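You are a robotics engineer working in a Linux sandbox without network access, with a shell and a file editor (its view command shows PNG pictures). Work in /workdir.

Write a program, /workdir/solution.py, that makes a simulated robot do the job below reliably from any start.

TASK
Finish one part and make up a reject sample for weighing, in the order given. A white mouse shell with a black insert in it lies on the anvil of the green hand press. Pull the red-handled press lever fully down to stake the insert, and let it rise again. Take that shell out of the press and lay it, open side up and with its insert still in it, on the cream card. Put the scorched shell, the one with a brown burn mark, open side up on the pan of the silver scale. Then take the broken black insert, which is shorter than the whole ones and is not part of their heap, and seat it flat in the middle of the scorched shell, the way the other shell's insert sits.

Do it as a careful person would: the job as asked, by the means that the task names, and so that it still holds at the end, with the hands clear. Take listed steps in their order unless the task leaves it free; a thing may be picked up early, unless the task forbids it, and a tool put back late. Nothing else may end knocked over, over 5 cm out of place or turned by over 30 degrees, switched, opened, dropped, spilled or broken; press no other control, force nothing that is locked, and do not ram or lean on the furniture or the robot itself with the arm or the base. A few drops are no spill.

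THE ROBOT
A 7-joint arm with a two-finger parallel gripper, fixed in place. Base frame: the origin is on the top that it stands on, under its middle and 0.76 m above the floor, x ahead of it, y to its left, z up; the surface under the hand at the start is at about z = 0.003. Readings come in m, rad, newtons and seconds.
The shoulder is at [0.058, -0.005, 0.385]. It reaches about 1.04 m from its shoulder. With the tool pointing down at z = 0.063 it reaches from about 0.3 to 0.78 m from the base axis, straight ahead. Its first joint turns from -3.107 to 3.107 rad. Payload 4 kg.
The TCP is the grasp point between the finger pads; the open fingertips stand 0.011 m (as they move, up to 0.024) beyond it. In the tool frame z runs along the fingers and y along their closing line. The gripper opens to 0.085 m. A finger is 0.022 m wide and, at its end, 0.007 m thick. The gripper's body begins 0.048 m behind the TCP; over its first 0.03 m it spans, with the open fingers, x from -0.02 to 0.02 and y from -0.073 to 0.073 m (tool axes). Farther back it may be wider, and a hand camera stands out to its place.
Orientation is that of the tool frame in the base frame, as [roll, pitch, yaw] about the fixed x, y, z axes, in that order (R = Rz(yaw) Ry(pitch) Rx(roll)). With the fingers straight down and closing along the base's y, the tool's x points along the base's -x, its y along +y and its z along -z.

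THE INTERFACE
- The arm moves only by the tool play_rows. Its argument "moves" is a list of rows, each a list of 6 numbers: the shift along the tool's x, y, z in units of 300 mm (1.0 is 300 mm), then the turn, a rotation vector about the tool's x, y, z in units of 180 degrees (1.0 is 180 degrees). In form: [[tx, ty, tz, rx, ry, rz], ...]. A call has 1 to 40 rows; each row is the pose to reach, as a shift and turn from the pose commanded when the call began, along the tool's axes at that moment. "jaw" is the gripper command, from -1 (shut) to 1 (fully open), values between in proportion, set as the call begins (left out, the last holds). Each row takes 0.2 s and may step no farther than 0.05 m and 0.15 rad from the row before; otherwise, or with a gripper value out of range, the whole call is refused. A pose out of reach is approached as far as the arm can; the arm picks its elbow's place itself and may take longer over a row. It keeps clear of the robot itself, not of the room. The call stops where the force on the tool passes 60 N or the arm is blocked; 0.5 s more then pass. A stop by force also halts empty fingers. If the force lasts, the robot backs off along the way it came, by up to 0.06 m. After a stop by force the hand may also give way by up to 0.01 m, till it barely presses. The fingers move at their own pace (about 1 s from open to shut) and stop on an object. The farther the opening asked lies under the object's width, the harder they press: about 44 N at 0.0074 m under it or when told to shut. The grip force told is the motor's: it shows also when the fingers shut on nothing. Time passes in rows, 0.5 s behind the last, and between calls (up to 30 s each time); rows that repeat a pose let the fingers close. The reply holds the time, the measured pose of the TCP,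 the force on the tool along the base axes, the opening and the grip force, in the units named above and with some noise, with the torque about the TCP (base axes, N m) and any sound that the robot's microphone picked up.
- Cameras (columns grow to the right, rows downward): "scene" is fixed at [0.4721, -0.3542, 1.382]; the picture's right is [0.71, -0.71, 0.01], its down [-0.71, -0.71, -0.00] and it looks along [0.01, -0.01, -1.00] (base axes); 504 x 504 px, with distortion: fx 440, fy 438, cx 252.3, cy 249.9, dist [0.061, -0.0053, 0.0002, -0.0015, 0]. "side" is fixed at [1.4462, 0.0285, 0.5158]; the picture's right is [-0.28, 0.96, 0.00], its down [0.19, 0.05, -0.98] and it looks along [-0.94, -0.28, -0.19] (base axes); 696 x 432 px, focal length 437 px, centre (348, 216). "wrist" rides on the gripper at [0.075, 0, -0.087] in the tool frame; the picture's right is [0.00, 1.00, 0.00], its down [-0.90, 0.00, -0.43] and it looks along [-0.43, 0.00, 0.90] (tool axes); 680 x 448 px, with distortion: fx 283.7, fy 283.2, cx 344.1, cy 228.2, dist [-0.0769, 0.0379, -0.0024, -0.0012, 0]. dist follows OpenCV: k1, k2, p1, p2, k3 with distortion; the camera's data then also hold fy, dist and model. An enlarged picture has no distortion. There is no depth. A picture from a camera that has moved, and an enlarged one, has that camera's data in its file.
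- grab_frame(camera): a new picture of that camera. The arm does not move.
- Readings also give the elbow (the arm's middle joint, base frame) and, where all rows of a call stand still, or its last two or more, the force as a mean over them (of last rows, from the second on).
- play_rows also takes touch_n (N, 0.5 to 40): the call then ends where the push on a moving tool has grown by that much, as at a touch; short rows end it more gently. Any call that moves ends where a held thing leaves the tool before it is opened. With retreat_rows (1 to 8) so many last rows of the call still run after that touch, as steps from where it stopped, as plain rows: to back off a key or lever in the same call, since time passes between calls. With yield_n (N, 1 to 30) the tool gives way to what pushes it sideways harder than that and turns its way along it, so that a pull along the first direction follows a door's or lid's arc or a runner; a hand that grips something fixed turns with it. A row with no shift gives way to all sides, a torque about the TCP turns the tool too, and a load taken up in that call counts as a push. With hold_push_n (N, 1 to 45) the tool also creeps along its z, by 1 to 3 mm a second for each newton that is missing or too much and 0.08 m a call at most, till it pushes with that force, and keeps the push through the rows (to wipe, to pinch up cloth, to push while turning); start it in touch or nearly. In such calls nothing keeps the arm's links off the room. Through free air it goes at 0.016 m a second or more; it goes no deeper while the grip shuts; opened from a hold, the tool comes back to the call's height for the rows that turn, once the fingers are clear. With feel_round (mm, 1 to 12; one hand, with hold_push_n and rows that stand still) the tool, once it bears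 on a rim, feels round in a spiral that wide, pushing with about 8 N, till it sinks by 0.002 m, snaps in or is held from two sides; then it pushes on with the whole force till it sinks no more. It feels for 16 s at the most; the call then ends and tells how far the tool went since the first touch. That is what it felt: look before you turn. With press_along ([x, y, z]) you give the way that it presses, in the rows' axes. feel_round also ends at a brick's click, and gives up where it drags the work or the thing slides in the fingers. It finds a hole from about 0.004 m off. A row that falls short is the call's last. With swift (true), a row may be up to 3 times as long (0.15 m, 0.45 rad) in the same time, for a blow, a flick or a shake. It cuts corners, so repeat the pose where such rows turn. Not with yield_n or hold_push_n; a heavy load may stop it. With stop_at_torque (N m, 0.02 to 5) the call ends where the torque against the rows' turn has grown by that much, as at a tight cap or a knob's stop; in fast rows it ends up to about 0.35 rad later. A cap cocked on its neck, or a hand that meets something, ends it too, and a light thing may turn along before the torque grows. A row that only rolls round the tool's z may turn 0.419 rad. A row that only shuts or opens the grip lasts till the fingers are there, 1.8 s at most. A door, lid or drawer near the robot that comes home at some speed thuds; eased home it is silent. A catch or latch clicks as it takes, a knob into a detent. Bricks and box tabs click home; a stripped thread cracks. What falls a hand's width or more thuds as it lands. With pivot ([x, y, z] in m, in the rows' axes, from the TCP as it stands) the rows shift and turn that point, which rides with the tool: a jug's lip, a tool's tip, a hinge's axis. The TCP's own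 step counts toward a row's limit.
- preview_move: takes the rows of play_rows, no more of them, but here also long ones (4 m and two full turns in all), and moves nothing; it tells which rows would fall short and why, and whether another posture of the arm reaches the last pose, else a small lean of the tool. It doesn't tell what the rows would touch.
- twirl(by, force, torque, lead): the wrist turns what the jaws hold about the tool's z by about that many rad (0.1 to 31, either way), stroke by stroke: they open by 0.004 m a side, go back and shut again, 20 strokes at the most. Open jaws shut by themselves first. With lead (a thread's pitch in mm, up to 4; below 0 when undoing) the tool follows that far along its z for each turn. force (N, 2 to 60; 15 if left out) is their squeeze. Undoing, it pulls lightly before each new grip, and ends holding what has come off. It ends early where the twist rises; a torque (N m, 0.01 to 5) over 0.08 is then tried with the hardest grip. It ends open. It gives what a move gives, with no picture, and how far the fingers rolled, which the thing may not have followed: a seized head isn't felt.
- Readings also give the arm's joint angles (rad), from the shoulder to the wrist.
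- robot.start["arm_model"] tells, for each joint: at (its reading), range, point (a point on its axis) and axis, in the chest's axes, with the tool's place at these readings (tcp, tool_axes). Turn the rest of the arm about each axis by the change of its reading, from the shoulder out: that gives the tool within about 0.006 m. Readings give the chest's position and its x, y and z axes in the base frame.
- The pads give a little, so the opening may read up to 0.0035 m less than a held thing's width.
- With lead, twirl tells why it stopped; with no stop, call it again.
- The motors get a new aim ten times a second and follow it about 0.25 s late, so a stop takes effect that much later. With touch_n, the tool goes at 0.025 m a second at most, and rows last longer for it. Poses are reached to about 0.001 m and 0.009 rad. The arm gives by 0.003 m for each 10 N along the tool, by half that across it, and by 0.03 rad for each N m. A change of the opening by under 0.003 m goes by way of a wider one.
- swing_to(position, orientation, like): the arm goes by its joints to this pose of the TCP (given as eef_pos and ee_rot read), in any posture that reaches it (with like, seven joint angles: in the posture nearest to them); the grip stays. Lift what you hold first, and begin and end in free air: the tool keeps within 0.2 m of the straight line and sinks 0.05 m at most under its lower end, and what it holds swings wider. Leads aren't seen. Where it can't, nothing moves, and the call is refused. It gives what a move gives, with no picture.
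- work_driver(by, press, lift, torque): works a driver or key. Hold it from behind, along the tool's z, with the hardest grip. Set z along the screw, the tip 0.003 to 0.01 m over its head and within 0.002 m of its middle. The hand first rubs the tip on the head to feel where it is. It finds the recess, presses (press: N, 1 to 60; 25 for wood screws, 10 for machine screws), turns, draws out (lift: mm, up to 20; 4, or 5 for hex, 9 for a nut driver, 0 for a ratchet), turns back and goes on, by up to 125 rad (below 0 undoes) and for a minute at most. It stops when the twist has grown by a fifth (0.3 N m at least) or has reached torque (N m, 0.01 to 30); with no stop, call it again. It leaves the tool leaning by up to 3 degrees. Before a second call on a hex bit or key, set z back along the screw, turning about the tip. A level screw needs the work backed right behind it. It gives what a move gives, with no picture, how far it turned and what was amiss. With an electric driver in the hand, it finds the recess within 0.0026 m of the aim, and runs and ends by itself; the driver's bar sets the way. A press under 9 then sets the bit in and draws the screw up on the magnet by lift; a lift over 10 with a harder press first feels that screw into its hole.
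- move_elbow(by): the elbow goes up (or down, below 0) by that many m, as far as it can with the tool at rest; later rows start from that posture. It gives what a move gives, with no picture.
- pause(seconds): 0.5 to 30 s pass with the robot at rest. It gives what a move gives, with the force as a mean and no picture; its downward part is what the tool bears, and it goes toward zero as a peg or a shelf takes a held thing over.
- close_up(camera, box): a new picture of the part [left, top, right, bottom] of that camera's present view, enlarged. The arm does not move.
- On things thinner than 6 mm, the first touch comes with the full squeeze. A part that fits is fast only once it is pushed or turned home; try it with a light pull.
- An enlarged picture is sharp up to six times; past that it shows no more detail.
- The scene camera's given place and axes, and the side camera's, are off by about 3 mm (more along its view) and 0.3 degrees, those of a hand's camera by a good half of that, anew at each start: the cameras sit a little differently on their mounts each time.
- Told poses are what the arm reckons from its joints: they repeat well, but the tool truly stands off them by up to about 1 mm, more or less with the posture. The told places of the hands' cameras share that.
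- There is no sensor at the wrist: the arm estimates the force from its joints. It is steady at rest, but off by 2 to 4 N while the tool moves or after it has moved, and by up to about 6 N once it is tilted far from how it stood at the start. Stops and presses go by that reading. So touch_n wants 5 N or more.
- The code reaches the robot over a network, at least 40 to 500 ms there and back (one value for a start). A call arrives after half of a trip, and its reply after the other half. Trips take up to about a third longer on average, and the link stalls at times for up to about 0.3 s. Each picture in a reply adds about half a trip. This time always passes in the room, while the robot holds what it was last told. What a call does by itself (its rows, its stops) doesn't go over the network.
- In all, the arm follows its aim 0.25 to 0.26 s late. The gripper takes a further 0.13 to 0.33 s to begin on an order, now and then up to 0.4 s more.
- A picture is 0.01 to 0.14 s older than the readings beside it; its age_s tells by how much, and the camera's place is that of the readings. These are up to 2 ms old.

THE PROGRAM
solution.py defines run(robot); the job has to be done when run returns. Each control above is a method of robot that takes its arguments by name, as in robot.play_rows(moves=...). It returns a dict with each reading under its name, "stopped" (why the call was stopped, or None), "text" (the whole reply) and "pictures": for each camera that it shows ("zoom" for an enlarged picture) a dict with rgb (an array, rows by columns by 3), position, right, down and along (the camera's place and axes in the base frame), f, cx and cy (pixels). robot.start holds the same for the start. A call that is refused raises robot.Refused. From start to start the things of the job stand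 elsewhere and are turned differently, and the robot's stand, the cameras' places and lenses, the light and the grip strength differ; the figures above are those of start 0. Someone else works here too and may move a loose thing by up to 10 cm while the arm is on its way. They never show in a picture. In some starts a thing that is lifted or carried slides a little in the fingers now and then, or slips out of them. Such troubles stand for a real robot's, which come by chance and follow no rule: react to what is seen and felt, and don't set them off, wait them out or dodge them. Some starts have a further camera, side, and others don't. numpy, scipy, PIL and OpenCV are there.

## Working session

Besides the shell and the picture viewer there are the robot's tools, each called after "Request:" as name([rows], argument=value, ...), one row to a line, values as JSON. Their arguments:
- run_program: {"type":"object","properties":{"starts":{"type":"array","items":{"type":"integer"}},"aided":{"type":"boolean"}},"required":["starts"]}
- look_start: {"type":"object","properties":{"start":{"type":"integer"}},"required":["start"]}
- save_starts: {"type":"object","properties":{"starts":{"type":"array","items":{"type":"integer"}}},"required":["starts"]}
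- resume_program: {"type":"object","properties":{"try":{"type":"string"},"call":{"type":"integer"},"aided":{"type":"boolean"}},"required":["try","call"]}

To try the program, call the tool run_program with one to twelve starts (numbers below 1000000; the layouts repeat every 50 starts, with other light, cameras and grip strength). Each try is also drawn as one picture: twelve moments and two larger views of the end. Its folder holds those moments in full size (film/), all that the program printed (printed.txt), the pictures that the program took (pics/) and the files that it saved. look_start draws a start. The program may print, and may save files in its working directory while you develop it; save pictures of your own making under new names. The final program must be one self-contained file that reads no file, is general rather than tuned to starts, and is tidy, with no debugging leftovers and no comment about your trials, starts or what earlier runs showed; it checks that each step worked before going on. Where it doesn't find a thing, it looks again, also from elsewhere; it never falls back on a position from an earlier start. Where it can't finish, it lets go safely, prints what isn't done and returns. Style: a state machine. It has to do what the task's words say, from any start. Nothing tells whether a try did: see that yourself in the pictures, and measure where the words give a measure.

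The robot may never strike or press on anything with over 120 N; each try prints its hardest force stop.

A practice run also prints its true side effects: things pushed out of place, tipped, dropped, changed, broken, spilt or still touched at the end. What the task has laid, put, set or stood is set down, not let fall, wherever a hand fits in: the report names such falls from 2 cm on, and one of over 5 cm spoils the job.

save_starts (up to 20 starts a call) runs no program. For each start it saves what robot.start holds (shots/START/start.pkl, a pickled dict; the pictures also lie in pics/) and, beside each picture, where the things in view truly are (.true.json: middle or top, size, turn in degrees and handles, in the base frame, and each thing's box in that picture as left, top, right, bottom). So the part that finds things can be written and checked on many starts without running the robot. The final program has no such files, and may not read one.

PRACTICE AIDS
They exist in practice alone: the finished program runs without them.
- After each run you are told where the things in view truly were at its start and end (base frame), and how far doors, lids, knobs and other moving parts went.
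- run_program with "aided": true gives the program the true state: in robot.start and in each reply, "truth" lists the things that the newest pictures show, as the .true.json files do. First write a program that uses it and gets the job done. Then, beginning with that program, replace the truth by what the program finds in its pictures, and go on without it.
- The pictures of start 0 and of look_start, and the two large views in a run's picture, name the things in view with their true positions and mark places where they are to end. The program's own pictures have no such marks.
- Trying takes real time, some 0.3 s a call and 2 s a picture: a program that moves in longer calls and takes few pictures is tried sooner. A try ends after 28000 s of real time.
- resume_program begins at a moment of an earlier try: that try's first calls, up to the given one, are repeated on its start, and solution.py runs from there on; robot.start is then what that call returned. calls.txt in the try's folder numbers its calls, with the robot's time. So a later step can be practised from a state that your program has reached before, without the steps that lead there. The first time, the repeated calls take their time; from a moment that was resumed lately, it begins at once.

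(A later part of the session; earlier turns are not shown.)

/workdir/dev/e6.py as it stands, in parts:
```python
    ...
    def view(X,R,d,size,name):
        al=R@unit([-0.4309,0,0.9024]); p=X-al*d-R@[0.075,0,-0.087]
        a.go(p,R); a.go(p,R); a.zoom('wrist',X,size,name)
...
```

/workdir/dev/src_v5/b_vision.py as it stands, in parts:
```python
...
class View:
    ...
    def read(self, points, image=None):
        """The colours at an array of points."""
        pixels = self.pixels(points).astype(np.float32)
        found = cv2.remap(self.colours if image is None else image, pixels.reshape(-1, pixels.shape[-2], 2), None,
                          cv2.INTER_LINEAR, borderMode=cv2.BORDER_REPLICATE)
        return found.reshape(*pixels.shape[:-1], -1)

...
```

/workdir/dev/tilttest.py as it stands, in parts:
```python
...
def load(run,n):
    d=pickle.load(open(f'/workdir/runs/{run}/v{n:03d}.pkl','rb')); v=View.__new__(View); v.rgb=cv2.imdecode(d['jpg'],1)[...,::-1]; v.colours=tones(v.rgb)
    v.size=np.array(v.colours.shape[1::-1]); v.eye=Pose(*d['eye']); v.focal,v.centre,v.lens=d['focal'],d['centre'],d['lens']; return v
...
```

Request:
run_program(starts=[50,52,54,56,58,60,63,65,67,69,71,73], aided=true)

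```text
start 50: the program ran to its end; ended at 301 s after 163 calls; force stops 0; side effects: none; picture: runs/042_start50/film.png
truly, at the start (base frame, m): press lever middle [0.606, -0.626, 0.364], turned to -0.0 degrees (shut 0.0, open 110.0); mouse shell middle [0.536, -0.595, 0.129], turned -49.0 degrees; batch card middle [0.354, -0.453, 0.003], turned -45.0 degrees; scorched mouse shell middle [0.609, -0.158, 0.014], turned -81.0 degrees; bench scale pan top [0.494, -0.298, 0.021], turned -45.0 degrees; broken button insert middle [0.554, 0.066, 0.002], turned -88.0 degrees; mouse shell seat top [0.609, -0.158, 0.002], turned -81.0 degrees
truly, at the end (base frame, m): press lever middle [0.606, -0.626, 0.364], turned to -0.0 degrees (shut 0.0, open 110.0); mouse shell middle [0.354, -0.451, 0.018], turned -45.0 degrees; batch card middle [0.354, -0.453, 0.003], turned -45.0 degrees; scorched mouse shell middle [0.492, -0.301, 0.035], turned -46.0 degrees; bench scale pan top [0.494, -0.298, 0.021], turned -45.0 degrees; broken button insert middle [0.487, -0.296, 0.025], turned -46.0 degrees; mouse shell seat top [0.492, -0.301, 0.023], turned -46.0 degrees; button insert middle [0.345, -0.236, 0.03], turned -126.0 degrees; button insert middle [0.34, -0.224, 0.034], turned -145.0 degrees; button insert middle [0.329, -0.243, 0.024], turned 72.0 degrees; button insert middle [0.263, -0.3, 0.026], turned -131.0 degrees; button insert middle [0.349, -0.224, 0.023], turned -121.0 degrees; button insert middle [0.269, -0.299, 0.022], turned 105.0 degrees; button insert middle [0.32, -0.256, 0.014], turned -127.0 degrees; button insert middle [0.357, -0.235, 0.015], turned -115.0 degrees; bench scale tare button middle [0.459, -0.411,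 0.022], slid to -0.0 (shut 0.0, open 0.002)
truly, parts that move: press lever turns from 0 (shut) to 110 (open) degrees: -0 at the start, -0 to 105 on the way, -0 at the end; press ram slides from 0 (shut) to 31 (open) mm: 0 at the start, 0 to 29.2 on the way, 0 at the end; bench scale tare button slides from 0 (shut) to 2 (open) mm: -0 at the start, -0 to -0 on the way, -0 at the end
301 Done.

start 52: the program ran to its end; ended at 404 s after 220 calls; force stops 0; side effects: none; picture: runs/042_start52/film.png
truly, at the start (base frame, m): press lever middle [0.606, -0.626, 0.364], turned to -0.0 degrees (shut 0.0, open 110.0); mouse shell middle [0.536, -0.595, 0.129], turned -49.0 degrees; batch card middle [0.354, -0.453, 0.003], turned -45.0 degrees; scorched mouse shell middle [0.612, -0.132, 0.014], turned -63.0 degrees; bench scale pan top [0.494, -0.298, 0.021], turned -45.0 degrees; broken button insert middle [0.48, -0.092, 0.002], turned 130.0 degrees; mouse shell seat top [0.612, -0.132, 0.002], turned -63.0 degrees
truly, at the end (base frame, m): press lever middle [0.606, -0.626, 0.364], turned to -0.0 degrees (shut 0.0, open 110.0); mouse shell middle [0.355, -0.452, 0.018], turned -46.0 degrees; batch card middle [0.354, -0.453, 0.003], turned -45.0 degrees; scorched mouse shell middle [0.495, -0.303, 0.035], turned -46.0 degrees; bench scale pan top [0.494, -0.298, 0.021], turned -45.0 degrees; broken button insert middle [0.491, -0.298, 0.025], turned -47.0 degrees; mouse shell seat top [0.495, -0.303, 0.023], turned -46.0 degrees; button insert middle [0.345, -0.236, 0.03], turned -126.0 degrees; button insert middle [0.34, -0.224, 0.034], turned -145.0 degrees; button insert middle [0.329, -0.243, 0.024], turned 72.0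 degrees; button insert middle [0.263, -0.3, 0.026], turned -131.0 degrees; button insert middle [0.349, -0.224, 0.023], turned -121.0 degrees; button insert middle [0.269, -0.299, 0.022], turned 105.0 degrees; button insert middle [0.32, -0.256, 0.014], turned -127.0 degrees; press ram middle [0.544, -0.59, 0.274], slid to 0.0 (shut 0.0, open 0.031); bench scale tare button middle [0.459, -0.411, 0.022], slid to -0.0 (shut 0.0, open 0.002)
truly, parts that move: press lever turns from 0 (shut) to 110 (open) degrees: -0 at the start, -0 to 105.2 on the way, -0 at the end; press ram slides from 0 (shut) to 31 (open) mm: 0 at the start, 0 to 29.3 on the way, 0 at the end; bench scale tare button slides from 0 (shut) to 2 (open) mm: -0 at the start, -0 to -0 on the way, -0 at the end
249 seat_insert: it slipped out of the fingers
307 seat_insert: it slipped out of the fingers
404 Done.

start 54: the program ran to its end; ended at 272 s after 154 calls; force stops 0; side effects: none; picture: runs/042_start54/film.png
truly, at the start (base frame, m): press lever middle [0.571, -0.59, 0.364], turned to -0.0 degrees (shut 0.0, open 110.0); mouse shell middle [0.501, -0.559, 0.129], turned -49.0 degrees; batch card middle [0.302, -0.399, 0.003], turned 142.0 degrees; scorched mouse shell middle [0.572, -0.107, 0.014], turned -109.0 degrees; bench scale pan top [0.458, -0.263, 0.021], turned -45.0 degrees; broken button insert middle [0.52, 0.009, 0.002], turned -162.0 degrees; mouse shell seat top [0.572, -0.107, 0.002], turned -109.0 degrees
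truly, at the end (base frame, m): press lever middle [0.571, -0.59, 0.364], turned to -0.0 degrees (shut 0.0, open 110.0); mouse shell middle [0.302, -0.4, 0.018], turned -39.0 degrees; batch card middle [0.302, -0.399, 0.003], turned 142.0 degrees; scorched mouse shell middle [0.461, -0.262, 0.035], turned 135.0 degrees; bench scale pan top [0.458, -0.263, 0.021], turned -45.0 degrees; broken button insert middle [0.465, -0.267, 0.025], turned 135.0 degrees; mouse shell seat top [0.461, -0.262, 0.023], turned 135.0 degrees; button insert middle [0.304, -0.188, 0.034], turned -145.0 degrees; button insert middle [0.309, -0.201, 0.03], turned -126.0 degrees; button insert middle [0.293, -0.208, 0.024], turned 72.0 degrees; button insert middle [0.313, -0.188, 0.023], turned -120.0 degrees; button insert middle [0.318, -0.182, 0.02], turned -11.0 degrees; button insert middle [0.321, -0.199, 0.015], turned -115.0 degrees; button insert middle [0.284, -0.22, 0.014], turned -127.0 degrees; bench scale middle [0.446, -0.276, 0.012], turned -45.0 degrees; button insert middle [0.228, -0.264, 0.026], turned -131.0 degrees
truly, parts that move: press lever turns from 0 (shut) to 110 (open) degrees: -0 at the start, -0 to 105.2 on the way, -0 at the end; press ram slides from 0 (shut) to 31 (open) mm: 0 at the start, 0 to 29.3 on the way, 0 at the end; bench scale tare button slides from 0 (shut) to 2 (open) mm: -0 at the start, -0 to -0 on the way, -0 at the end
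272 Done.

start 56: the program ran to its end; ended at 382 s after 231 calls; force stops 0; side effects: none; picture: runs/042_start56/film.png
truly, at the start (base frame, m): press lever middle [0.606, -0.626, 0.364], turned to -0.0 degrees (shut 0.0, open 110.0); mouse shell middle [0.536, -0.595, 0.129], turned -49.0 degrees; batch card middle [0.354, -0.453, 0.003], turned -45.0 degrees; scorched mouse shell middle [0.602, -0.088, 0.014], turned -18.0 degrees; bench scale pan top [0.494, -0.298, 0.021], turned -45.0 degrees; broken button insert middle [0.491, 0.105, 0.002], turned -43.0 degrees; mouse shell seat top [0.602, -0.088, 0.002], turned -18.0 degrees
truly, at the end (base frame, m): press lever middle [0.606, -0.626, 0.364], turned to -0.0 degrees (shut 0.0, open 110.0); mouse shell middle [0.354, -0.451, 0.018], turned -45.0 degrees; batch card middle [0.354, -0.453, 0.003], turned -45.0 degrees; scorched mouse shell middle [0.494, -0.301, 0.035], turned -45.0 degrees; bench scale pan top [0.494, -0.298, 0.021], turned -45.0 degrees; broken button insert middle [0.49, -0.296, 0.025], turned -44.0 degrees; mouse shell seat top [0.494, -0.301, 0.023], turned -45.0 degrees; button insert middle [0.345, -0.236, 0.03], turned -126.0 degrees; button insert middle [0.34, -0.224, 0.034], turned -145.0 degrees; button insert middle [0.329, -0.243, 0.024], turned 72.0 degrees; button insert middle [0.263, -0.3, 0.026], turned -131.0 degrees; button insert middle [0.349, -0.224, 0.023], turned -121.0 degrees; button insert middle [0.269, -0.299, 0.022], turned 105.0 degrees; button insert middle [0.32, -0.256, 0.014], turned -127.0 degrees; button insert middle [0.357, -0.235, 0.015], turned -115.0 degrees; button insert middle [0.354, -0.217, 0.02], turned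 -11.0 degrees
truly, parts that move: press lever turns from 0 (shut) to 110 (open) degrees: -0 at the start, -0 to 105.3 on the way, -0 at the end; press ram slides from 0 (shut) to 31 (open) mm: 0 at the start, 0 to 29.3 on the way, 0 at the end; bench scale tare button slides from 0 (shut) to 2 (open) mm: -0 at the start, -0 to -0 on the way, -0 at the end
138 weigh_shell: it slipped out of the fingers
164 weigh_shell: the scorched shell has moved
198 weigh_shell: it slipped out of the fingers
382 Done.

start 58: the program ran to its end; ended at 263 s after 156 calls; force stops 0; side effects: none; picture: runs/042_start58/film.png
truly, at the start (base frame, m): press lever middle [0.642, -0.661, 0.364], turned to -0.0 degrees (shut 0.0, open 110.0); mouse shell middle [0.572, -0.63, 0.129], turned -49.0 degrees; batch card middle [0.389, -0.488, 0.003], turned -45.0 degrees; scorched mouse shell middle [0.665, -0.212, 0.014], turned -45.0 degrees; bench scale pan top [0.529, -0.334, 0.021], turned -45.0 degrees; broken button insert middle [0.561, -0.13, 0.002], turned 86.0 degrees; mouse shell seat top [0.665, -0.212, 0.002], turned -45.0 degrees
truly, at the end (base frame, m): press lever middle [0.642, -0.661, 0.364], turned to -0.0 degrees (shut 0.0, open 110.0); mouse shell middle [0.39, -0.487, 0.018], turned -45.0 degrees; batch card middle [0.389, -0.488, 0.003], turned -45.0 degrees; scorched mouse shell middle [0.53, -0.336, 0.035], turned -46.0 degrees; bench scale pan top [0.529, -0.334, 0.021], turned -45.0 degrees; broken button insert middle [0.526, -0.331, 0.025], turned -46.0 degrees; mouse shell seat top [0.53, -0.336, 0.023], turned -46.0 degrees; button insert middle [0.38, -0.272, 0.03], turned -126.0 degrees; button insert middle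 [0.375, -0.259, 0.034], turned -145.0 degrees; button insert middle [0.364, -0.279, 0.024], turned 72.0 degrees; button insert middle [0.299, -0.335, 0.026], turned -131.0 degrees; button insert middle [0.384, -0.259, 0.023], turned -120.0 degrees; button insert middle [0.304, -0.334, 0.022], turned 105.0 degrees; button insert middle [0.355, -0.291, 0.014], turned -127.0 degrees; button insert middle [0.392, -0.27, 0.015], turned -115.0 degrees; button insert middle [0.389, -0.252, 0.02], turned -11.0 degrees
truly, parts that move: press lever turns from 0 (shut) to 110 (open) degrees: -0 at the start, -0 to 105.2 on the way, -0 at the end; press ram slides from 0 (shut) to 31 (open) mm: 0 at the start, 0 to 29.3 on the way, 0 at the end; bench scale tare button slides from 0 (shut) to 2 (open) mm: -0 at the start, -0 to -0 on the way, -0 at the end
263 Done.

start 60: the program ran to its end; ended at 326 s after 198 calls; force stops 0; side effects: none; picture: runs/042_start60/film.png
truly, at the start (base frame, m): press lever middle [0.606, -0.625, 0.364], turned to -0.0 degrees (shut 0.0, open 110.0); mouse shell middle [0.537, -0.595, 0.129], turned -49.0 degrees; batch card middle [0.354, -0.452, 0.003], turned -45.0 degrees; scorched mouse shell middle [0.58, -0.099, 0.014], turned -130.0 degrees; bench scale pan top [0.494, -0.298, 0.021], turned -45.0 degrees; broken button insert middle [0.498, -0.066, 0.002], turned -141.0 degrees; mouse shell seat top [0.58, -0.099, 0.002], turned -130.0 degrees
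truly, at the end (base frame, m): press lever middle [0.606, -0.625, 0.364], turned to -0.0 degrees (shut 0.0, open 110.0); mouse shell middle [0.354, -0.452, 0.018], turned -46.0 degrees; batch card middle [0.354, -0.452, 0.003], turned -45.0 degrees; scorched mouse shell middle [0.495, -0.297, 0.035], turned 135.0 degrees; bench scale pan top [0.494, -0.298, 0.021], turned -45.0 degrees; broken button insert middle [0.5, -0.302, 0.025], turned 135.0 degrees; mouse shell seat top [0.495, -0.297, 0.023], turned 135.0 degrees; button insert middle [0.345, -0.236, 0.03], turned -126.0 degrees; button insert middle [0.34, -0.224, 0.034], turned -145.0 degrees; button insert middle [0.329, -0.243, 0.024], turned 72.0 degrees; button insert middle [0.263, -0.299, 0.026], turned -131.0 degrees; button insert middle [0.349, -0.224, 0.023], turned -120.0 degrees; button insert middle [0.269, -0.299, 0.022], turned 105.0 degrees; button insert middle [0.32, -0.255, 0.014], turned -127.0 degrees; button insert middle [0.357, -0.234, 0.015], turned -115.0 degrees; press ram middle [0.544, -0.59, 0.274], slid to 0.0 (shut 0.0, open 0.031)
truly, parts that move: press lever turns from 0 (shut) to 110 (open) degrees: -0 at the start, -0 to 105.3 on the way, -0 at the end; press ram slides from 0 (shut) to 31 (open) mm: 0 at the start, 0 to 29.3 on the way, 0 at the end; bench scale tare button slides from 0 (shut) to 2 (open) mm: -0 at the start, -0 to -0 on the way, -0 at the end
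326 Done.

start 63: the program ran to its end; ended at 302 s after 172 calls; force stops 0; side effects: none; picture: runs/042_start63/film.png
truly, at the start (base frame, m): press lever middle [0.606, -0.625, 0.364], turned to -0.0 degrees (shut 0.0, open 110.0); mouse shell middle [0.537, -0.595, 0.129], turned -49.0 degrees; batch card middle [0.354, -0.452, 0.003], turned -45.0 degrees; scorched mouse shell middle [0.598, -0.043, 0.014], turned -69.0 degrees; bench scale pan top [0.494, -0.298, 0.021], turned -45.0 degrees; broken button insert middle [0.538, 0.063, 0.002], turned -97.0 degrees; mouse shell seat top [0.598, -0.043, 0.002], turned -69.0 degrees
truly, at the end (base frame, m): press lever middle [0.607, -0.625, 0.364], turned to -0.0 degrees (shut 0.0, open 110.0); mouse shell middle [0.355, -0.452, 0.018], turned -46.0 degrees; batch card middle [0.354, -0.452, 0.003], turned -45.0 degrees; scorched mouse shell middle [0.493, -0.3, 0.035], turned -45.0 degrees; bench scale pan top [0.494, -0.298, 0.021], turned -45.0 degrees; broken button insert middle [0.489, -0.295, 0.025], turned -45.0 degrees; mouse shell seat top [0.493, -0.3, 0.023], turned -45.0 degrees; button insert middle [0.345, -0.236, 0.03], turned -126.0 degrees; button insert middle [0.34, -0.224, 0.034], turned -145.0 degrees; button insert middle [0.329, -0.243, 0.024], turned 72.0 degrees; button insert middle [0.263, -0.299, 0.026], turned -131.0 degrees; button insert middle [0.349, -0.224, 0.023], turned -120.0 degrees; button insert middle [0.269, -0.299, 0.022], turned 105.0 degrees; button insert middle [0.32, -0.255, 0.014], turned -127.0 degrees; bench scale tare button middle [0.459, -0.411, 0.022], slid to -0.0 (shut 0.0, open 0.002); press ram middle [0.544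, -0.59, 0.274], slid to 0.0 (shut 0.0, open 0.031)
truly, parts that move: press lever turns from 0 (shut) to 110 (open) degrees: -0 at the start, -0 to 105.2 on the way, -0 at the end; press ram slides from 0 (shut) to 31 (open) mm: 0 at the start, 0 to 29.3 on the way, 0 at the end; bench scale tare button slides from 0 (shut) to 2 (open) mm: -0 at the start, -0 to -0 on the way, -0 at the end
302 Done.

start 65: the program ran to its end; ended at 306 s after 187 calls; force stops 0; side effects: none; picture: runs/042_start65/film.png
truly, at the start (base frame, m): press lever middle [0.641, -0.661, 0.364], turned to -0.0 degrees (shut 0.0, open 110.0); mouse shell middle [0.572, -0.63, 0.129], turned -49.0 degrees; batch card middle [0.389, -0.488, 0.003], turned -45.0 degrees; scorched mouse shell middle [0.625, -0.188, 0.014], turned -139.0 degrees; bench scale pan top [0.529, -0.334, 0.021], turned -45.0 degrees; broken button insert middle [0.586, -0.07, 0.002], turned -73.0 degrees; mouse shell seat top [0.625, -0.188, 0.002], turned -139.0 degrees
truly, at the end (base frame, m): press lever middle [0.641, -0.661, 0.364], turned to -0.0 degrees (shut 0.0, open 110.0); mouse shell middle [0.391, -0.488, 0.018], turned -45.0 degrees; batch card middle [0.389, -0.488, 0.003], turned -45.0 degrees; scorched mouse shell middle [0.53, -0.333, 0.035], turned 136.0 degrees; bench scale pan top [0.529, -0.334, 0.021], turned -45.0 degrees; broken button insert middle [0.534, -0.338, 0.025], turned 136.0 degrees; mouse shell seat top [0.53, -0.333, 0.023], turned 136.0 degrees; button insert middle [0.38, -0.272, 0.03], turned -126.0 degrees; button insert middle [0.375, -0.259, 0.034], turned -145.0 degrees; button insert middle [0.364, -0.279, 0.024], turned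 72.0 degrees; button insert middle [0.299, -0.335, 0.026], turned -131.0 degrees; button insert middle [0.384, -0.259, 0.023], turned -121.0 degrees; button insert middle [0.304, -0.334, 0.022], turned 105.0 degrees; button insert middle [0.355, -0.291, 0.014], turned -127.0 degrees; press ram middle [0.579, -0.625, 0.274], slid to 0.0 (shut 0.0, open 0.031); button insert middle [0.392, -0.27, 0.015], turned -115.0 degrees
truly, parts that move: press lever turns from 0 (shut) to 110 (open) degrees: -0 at the start, -0 to 105.1 on the way, -0 at the end; press ram slides from 0 (shut) to 31 (open) mm: 0 at the start, 0 to 29.2 on the way, 0 at the end; bench scale tare button slides from 0 (shut) to 2 (open) mm: -0 at the start, -0 to -0 on the way, -0 at the end
212 seat_insert: it slipped out of the fingers
306 Done.

start 67: the program ran to its end; ended at 403 s after 240 calls; force stops 0; side effects: none; picture: runs/042_start67/film.png
truly, at the start (base frame, m): press lever middle [0.606, -0.625, 0.364], turned to -0.0 degrees (shut 0.0, open 110.0); mouse shell middle [0.537, -0.595, 0.129], turned -49.0 degrees; batch card middle [0.354, -0.452, 0.003], turned -45.0 degrees; scorched mouse shell middle [0.622, -0.137, 0.014], turned -142.0 degrees; bench scale pan top [0.494, -0.298, 0.021], turned -45.0 degrees; broken button insert middle [0.528, -0.07, 0.002], turned 164.0 degrees; mouse shell seat top [0.622, -0.137, 0.002], turned -142.0 degrees
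truly, at the end (base frame, m): press lever middle [0.606, -0.625, 0.364], turned to -0.0 degrees (shut 0.0, open 110.0); mouse shell middle [0.355, -0.452, 0.018], turned -45.0 degrees; batch card middle [0.354, -0.452, 0.003], turned -45.0 degrees; scorched mouse shell middle [0.494, -0.297, 0.035], turned 135.0 degrees; bench scale pan top [0.494, -0.298, 0.021], turned -45.0 degrees; broken button insert middle [0.499, -0.301, 0.025], turned 135.0 degrees; mouse shell seat top [0.494, -0.297, 0.023], turned 135.0 degrees; button insert middle [0.345, -0.236, 0.03], turned -126.0 degrees; button insert middle [0.34, -0.224, 0.034], turned -145.0 degrees; button insert middle [0.329, -0.243, 0.024], turned 72.0 degrees; button insert middle [0.263, -0.299, 0.026], turned -131.0 degrees; button insert middle [0.349, -0.224, 0.023], turned -120.0 degrees; button insert middle [0.269, -0.299, 0.022], turned 105.0 degrees; button insert middle [0.32, -0.255, 0.014], turned -127.0 degrees; press ram middle [0.544, -0.59, 0.274], slid to 0.0 (shut 0.0, open 0.031); button insert middle [0.357, -0.234, 0.015], turned -115.0 degrees
truly, parts that move: press lever turns from 0 (shut) to 110 (open) degrees: -0 at the start, -0 to 105.3 on the way, -0 at the end; press ram slides from 0 (shut) to 31 (open) mm: 0 at the start, 0 to 29.3 on the way, 0 at the end; bench scale tare button slides from 0 (shut) to 2 (open) mm: -0 at the start, -0 to -0 on the way, -0 at the end
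318 seat_insert: it slipped out of the fingers
403 Done.

start 69: the program ran to its end; ended at 605 s after 307 calls; force stops 0; side effects: none; picture: runs/042_start69/film.png
truly, at the start (base frame, m): press lever middle [0.606, -0.625, 0.364], turned to -0.0 degrees (shut 0.0, open 110.0); mouse shell middle [0.537, -0.595, 0.129], turned -49.0 degrees; batch card middle [0.315, -0.428, 0.003], turned -46.0 degrees; scorched mouse shell middle [0.623, -0.203, 0.014], turned -43.0 degrees; bench scale pan top [0.494, -0.298, 0.021], turned -45.0 degrees; broken button insert middle [0.584, -0.046, 0.002], turned -170.0 degrees; mouse shell seat top [0.623, -0.203, 0.002], turned -43.0 degrees
truly, at the end (base frame, m): press lever middle [0.606, -0.625, 0.364], turned to -0.0 degrees (shut 0.0, open 110.0); mouse shell middle [0.316, -0.427, 0.018], turned -46.0 degrees; batch card middle [0.315, -0.428, 0.003], turned -46.0 degrees; scorched mouse shell middle [0.492, -0.301, 0.035], turned -45.0 degrees; bench scale pan top [0.494, -0.298, 0.021], turned -45.0 degrees; broken button insert middle [0.488, -0.296, 0.025], turned -45.0 degrees; mouse shell seat top [0.492, -0.301, 0.023], turned -45.0 degrees; button insert middle [0.34, -0.224, 0.034], turned -145.0 degrees; button insert middle [0.345, -0.236, 0.03], turned -126.0 degrees; button insert middle [0.329, -0.243, 0.024], turned 72.0 degrees; button insert middle [0.263, -0.299, 0.026], turned -131.0 degrees; button insert middle [0.269, -0.299, 0.022], turned 105.0 degrees; button insert middle [0.349, -0.224, 0.023], turned -120.0 degrees; button insert middle [0.32, -0.255, 0.014], turned -127.0 degrees; button insert middle [0.354, -0.217, 0.02], turned -11.0 degrees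; button insert middle [0.357, -0.234, 0.015], turned -115.0 degrees
truly, parts that move: press lever turns from 0 (shut) to 110 (open) degrees: -0 at the start, -0 to 105.1 on the way, -0 at the end; press ram slides from 0 (shut) to 31 (open) mm: 0 at the start, 0 to 29.2 on the way, 0 at the end; bench scale tare button slides from 0 (shut) to 2 (open) mm: -0 at the start, -0 to -0 on the way, -0 at the end
252 seat_insert: it slipped out of the fingers
330 seat_insert: it slipped out of the fingers
442 seat_insert: it slipped out of the fingers
605 Done.

start 71: the program ran to its end; ended at 462 s after 280 calls; force stops 0; side effects: none; picture: runs/042_start71/film.png
truly, at the start (base frame, m): press lever middle [0.571, -0.59, 0.364], turned to -0.0 degrees (shut 0.0, open 110.0); mouse shell middle [0.501, -0.559, 0.129], turned -49.0 degrees; batch card middle [0.318, -0.417, 0.003], turned -45.0 degrees; scorched mouse shell middle [0.576, -0.103, 0.014], turned 33.0 degrees; bench scale pan top [0.458, -0.263, 0.021], turned -45.0 degrees; broken button insert middle [0.439, -0.062, 0.002], turned -93.0 degrees; mouse shell seat top [0.576, -0.103, 0.002], turned 33.0 degrees
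truly, at the end (base frame, m): press lever middle [0.571, -0.59, 0.364], turned to -0.0 degrees (shut 0.0, open 110.0); mouse shell middle [0.319, -0.417, 0.018], turned -46.0 degrees; batch card middle [0.318, -0.417, 0.003], turned -45.0 degrees; scorched mouse shell middle [0.459, -0.264, 0.035], turned -45.0 degrees; bench scale pan top [0.458, -0.263, 0.021], turned -45.0 degrees; broken button insert middle [0.455, -0.26, 0.025], turned -44.0 degrees; mouse shell seat top [0.459, -0.264, 0.023], turned -45.0 degrees; button insert middle [0.309, -0.201, 0.03], turned -126.0 degrees; button insert middle [0.304, -0.188, 0.034], turned -145.0 degrees; button insert middle [0.293, -0.208, 0.024], turned 72.0 degrees; button insert middle [0.228, -0.264, 0.026], turned -131.0 degrees; button insert middle [0.233, -0.263, 0.022], turned 105.0 degrees; button insert middle [0.313, -0.188, 0.023], turned -120.0 degrees; button insert middle [0.284, -0.22, 0.014], turned -127.0 degrees; press ram middle [0.509, -0.554, 0.274], slid to 0.0 (shut 0.0, open 0.031); button insert middle [0.321, -0.199, 0.015], turned -115.0 degrees
truly, parts that move: press lever turns from 0 (shut) to 110 (open) degrees: -0 at the start, -0 to 105.3 on the way, -0 at the end; press ram slides from 0 (shut) to 31 (open) mm: 0 at the start, 0 to 29.3 on the way, 0 at the end; bench scale tare button slides from 0 (shut) to 2 (open) mm: -0 at the start, -0 to -0 on the way, -0 at the end
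319 seat_insert: the insert has moved
381 seat_insert: it slipped out of the fingers
462 Done.

start 73: the program ran to its end; ended at 366 s after 194 calls; force stops 0; side effects: none; picture: runs/042_start73/film.png
truly, at the start (base frame, m): press lever middle [0.606, -0.625, 0.364], turned to -0.0 degrees (shut 0.0, open 110.0); mouse shell middle [0.537, -0.595, 0.129], turned -49.0 degrees; batch card middle [0.354, -0.452, 0.003], turned -45.0 degrees; scorched mouse shell middle [0.633, -0.2, 0.014], turned -66.0 degrees; bench scale pan top [0.494, -0.298, 0.021], turned -45.0 degrees; broken button insert middle [0.571, -0.093, 0.002], turned -160.0 degrees; mouse shell seat top [0.633, -0.2, 0.002], turned -66.0 degrees
truly, at the end (base frame, m): press lever middle [0.606, -0.625, 0.364], turned to -0.0 degrees (shut 0.0, open 110.0); mouse shell middle [0.355, -0.452, 0.018], turned -46.0 degrees; batch card middle [0.354, -0.452, 0.003], turned -45.0 degrees; scorched mouse shell middle [0.493, -0.3, 0.035], turned -45.0 degrees; bench scale pan top [0.494, -0.298, 0.021], turned -45.0 degrees; broken button insert middle [0.489, -0.295, 0.025], turned -46.0 degrees; mouse shell seat top [0.493, -0.3, 0.023], turned -45.0 degrees; button insert middle [0.345, -0.236, 0.03], turned -126.0 degrees; button insert middle [0.34, -0.224, 0.034], turned -145.0 degrees; button insert middle [0.329, -0.243, 0.024], turned 72.0 degrees; button insert middle [0.263, -0.299, 0.026], turned -131.0 degrees; button insert middle [0.269, -0.299, 0.022], turned 105.0 degrees; button insert middle [0.349, -0.224, 0.023], turned -120.0 degrees; button insert middle [0.32, -0.255, 0.014], turned -127.0 degrees; press ram middle [0.544, -0.59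, 0.274], slid to 0.0 (shut 0.0, open 0.031); button insert middle [0.357, -0.234, 0.015], turned -115.0 degrees
truly, parts that move: press lever turns from 0 (shut) to 110 (open) degrees: -0 at the start, -0 to 105.2 on the way, -0 at the end; press ram slides from 0 (shut) to 31 (open) mm: 0 at the start, 0 to 29.3 on the way, 0 at the end; bench scale tare button slides from 0 (shut) to 2 (open) mm: -0 at the start, -0 to -0 on the way, -0 at the end
365 Done.
```

```bash
cd /workdir; for s in 50 52 54 56 58 60 63 65 67 69 71 73; do echo -n "$s: "; grep -h " inside " runs/042_start$s/log.txt | tail -1 | cut -c1-90; done; python3 - <<'EOF'
import glob,pickle,cv2,numpy as np,re
tiles=[]
for s in (52,56,69,71):
    L=open(f'/workdir/runs/042_start{s}/log.txt').read()
    n=int(re.findall(r'fit \[view(\d+) view\d+\] BROKENp',L)[-1]); m=int(re.findall(r'card_shows view(\d+)',L)[-1])
    a,b=[cv2.imdecode(pickle.load(open(f'/workdir/runs/042_start{s}/v{k:03d}.pkl','rb'))['jpg'],1) for k in (n,m)]
    tiles.append(np.hstack([cv2.resize(a,(280,280)),cv2.resize(b,(425,280))]))
cv2.imwrite('/tmp/a.png',np.vstack([np.hstack(tiles[:2]),np.hstack(tiles[2:])]))
EOF
```

```text
50:  286 inside 0.9665 True <0.8 -0.1 0.2 y-0.3 t0.3>
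52:  388 inside 0.9701 True <0.7 -0.5 -0.6 y-1.0 t0.9>
54:  256 inside 0.9842 True <-0.5 -0.5 0.5 y-0.2 t1.1>
56:  367 inside 0.9771 True <0.3 -0.4 -0.1 y0.5 t1.1>
58:  250 inside 0.9595 True <0.5 0.3 0.4 y0.0 t0.4>
60:  312 inside 0.9771 True <0.0 -0.6 -1.2 y0.2 t2.4>
63:  288 inside 0.9665 True <0.3 -0.0 -0.5 y-0.2 t0.0>
65:  293 inside 0.9789 True <-0.2 -0.0 -0.1 y-0.2 t2.4>
67:  390 inside 0.9842 True <-0.2 -0.6 0.5 y-0.2 t2.5>
69:  588 inside 0.963 True <0.4 -0.6 -0.6 y-0.4 t1.2>
71:  447 inside 0.9771 True <0.3 -0.3 0.7 y0.3 t1.6>
73:  349 inside 0.9366 True <-0.2 -0.1 -1.3 y-0.1 t2.0>
```

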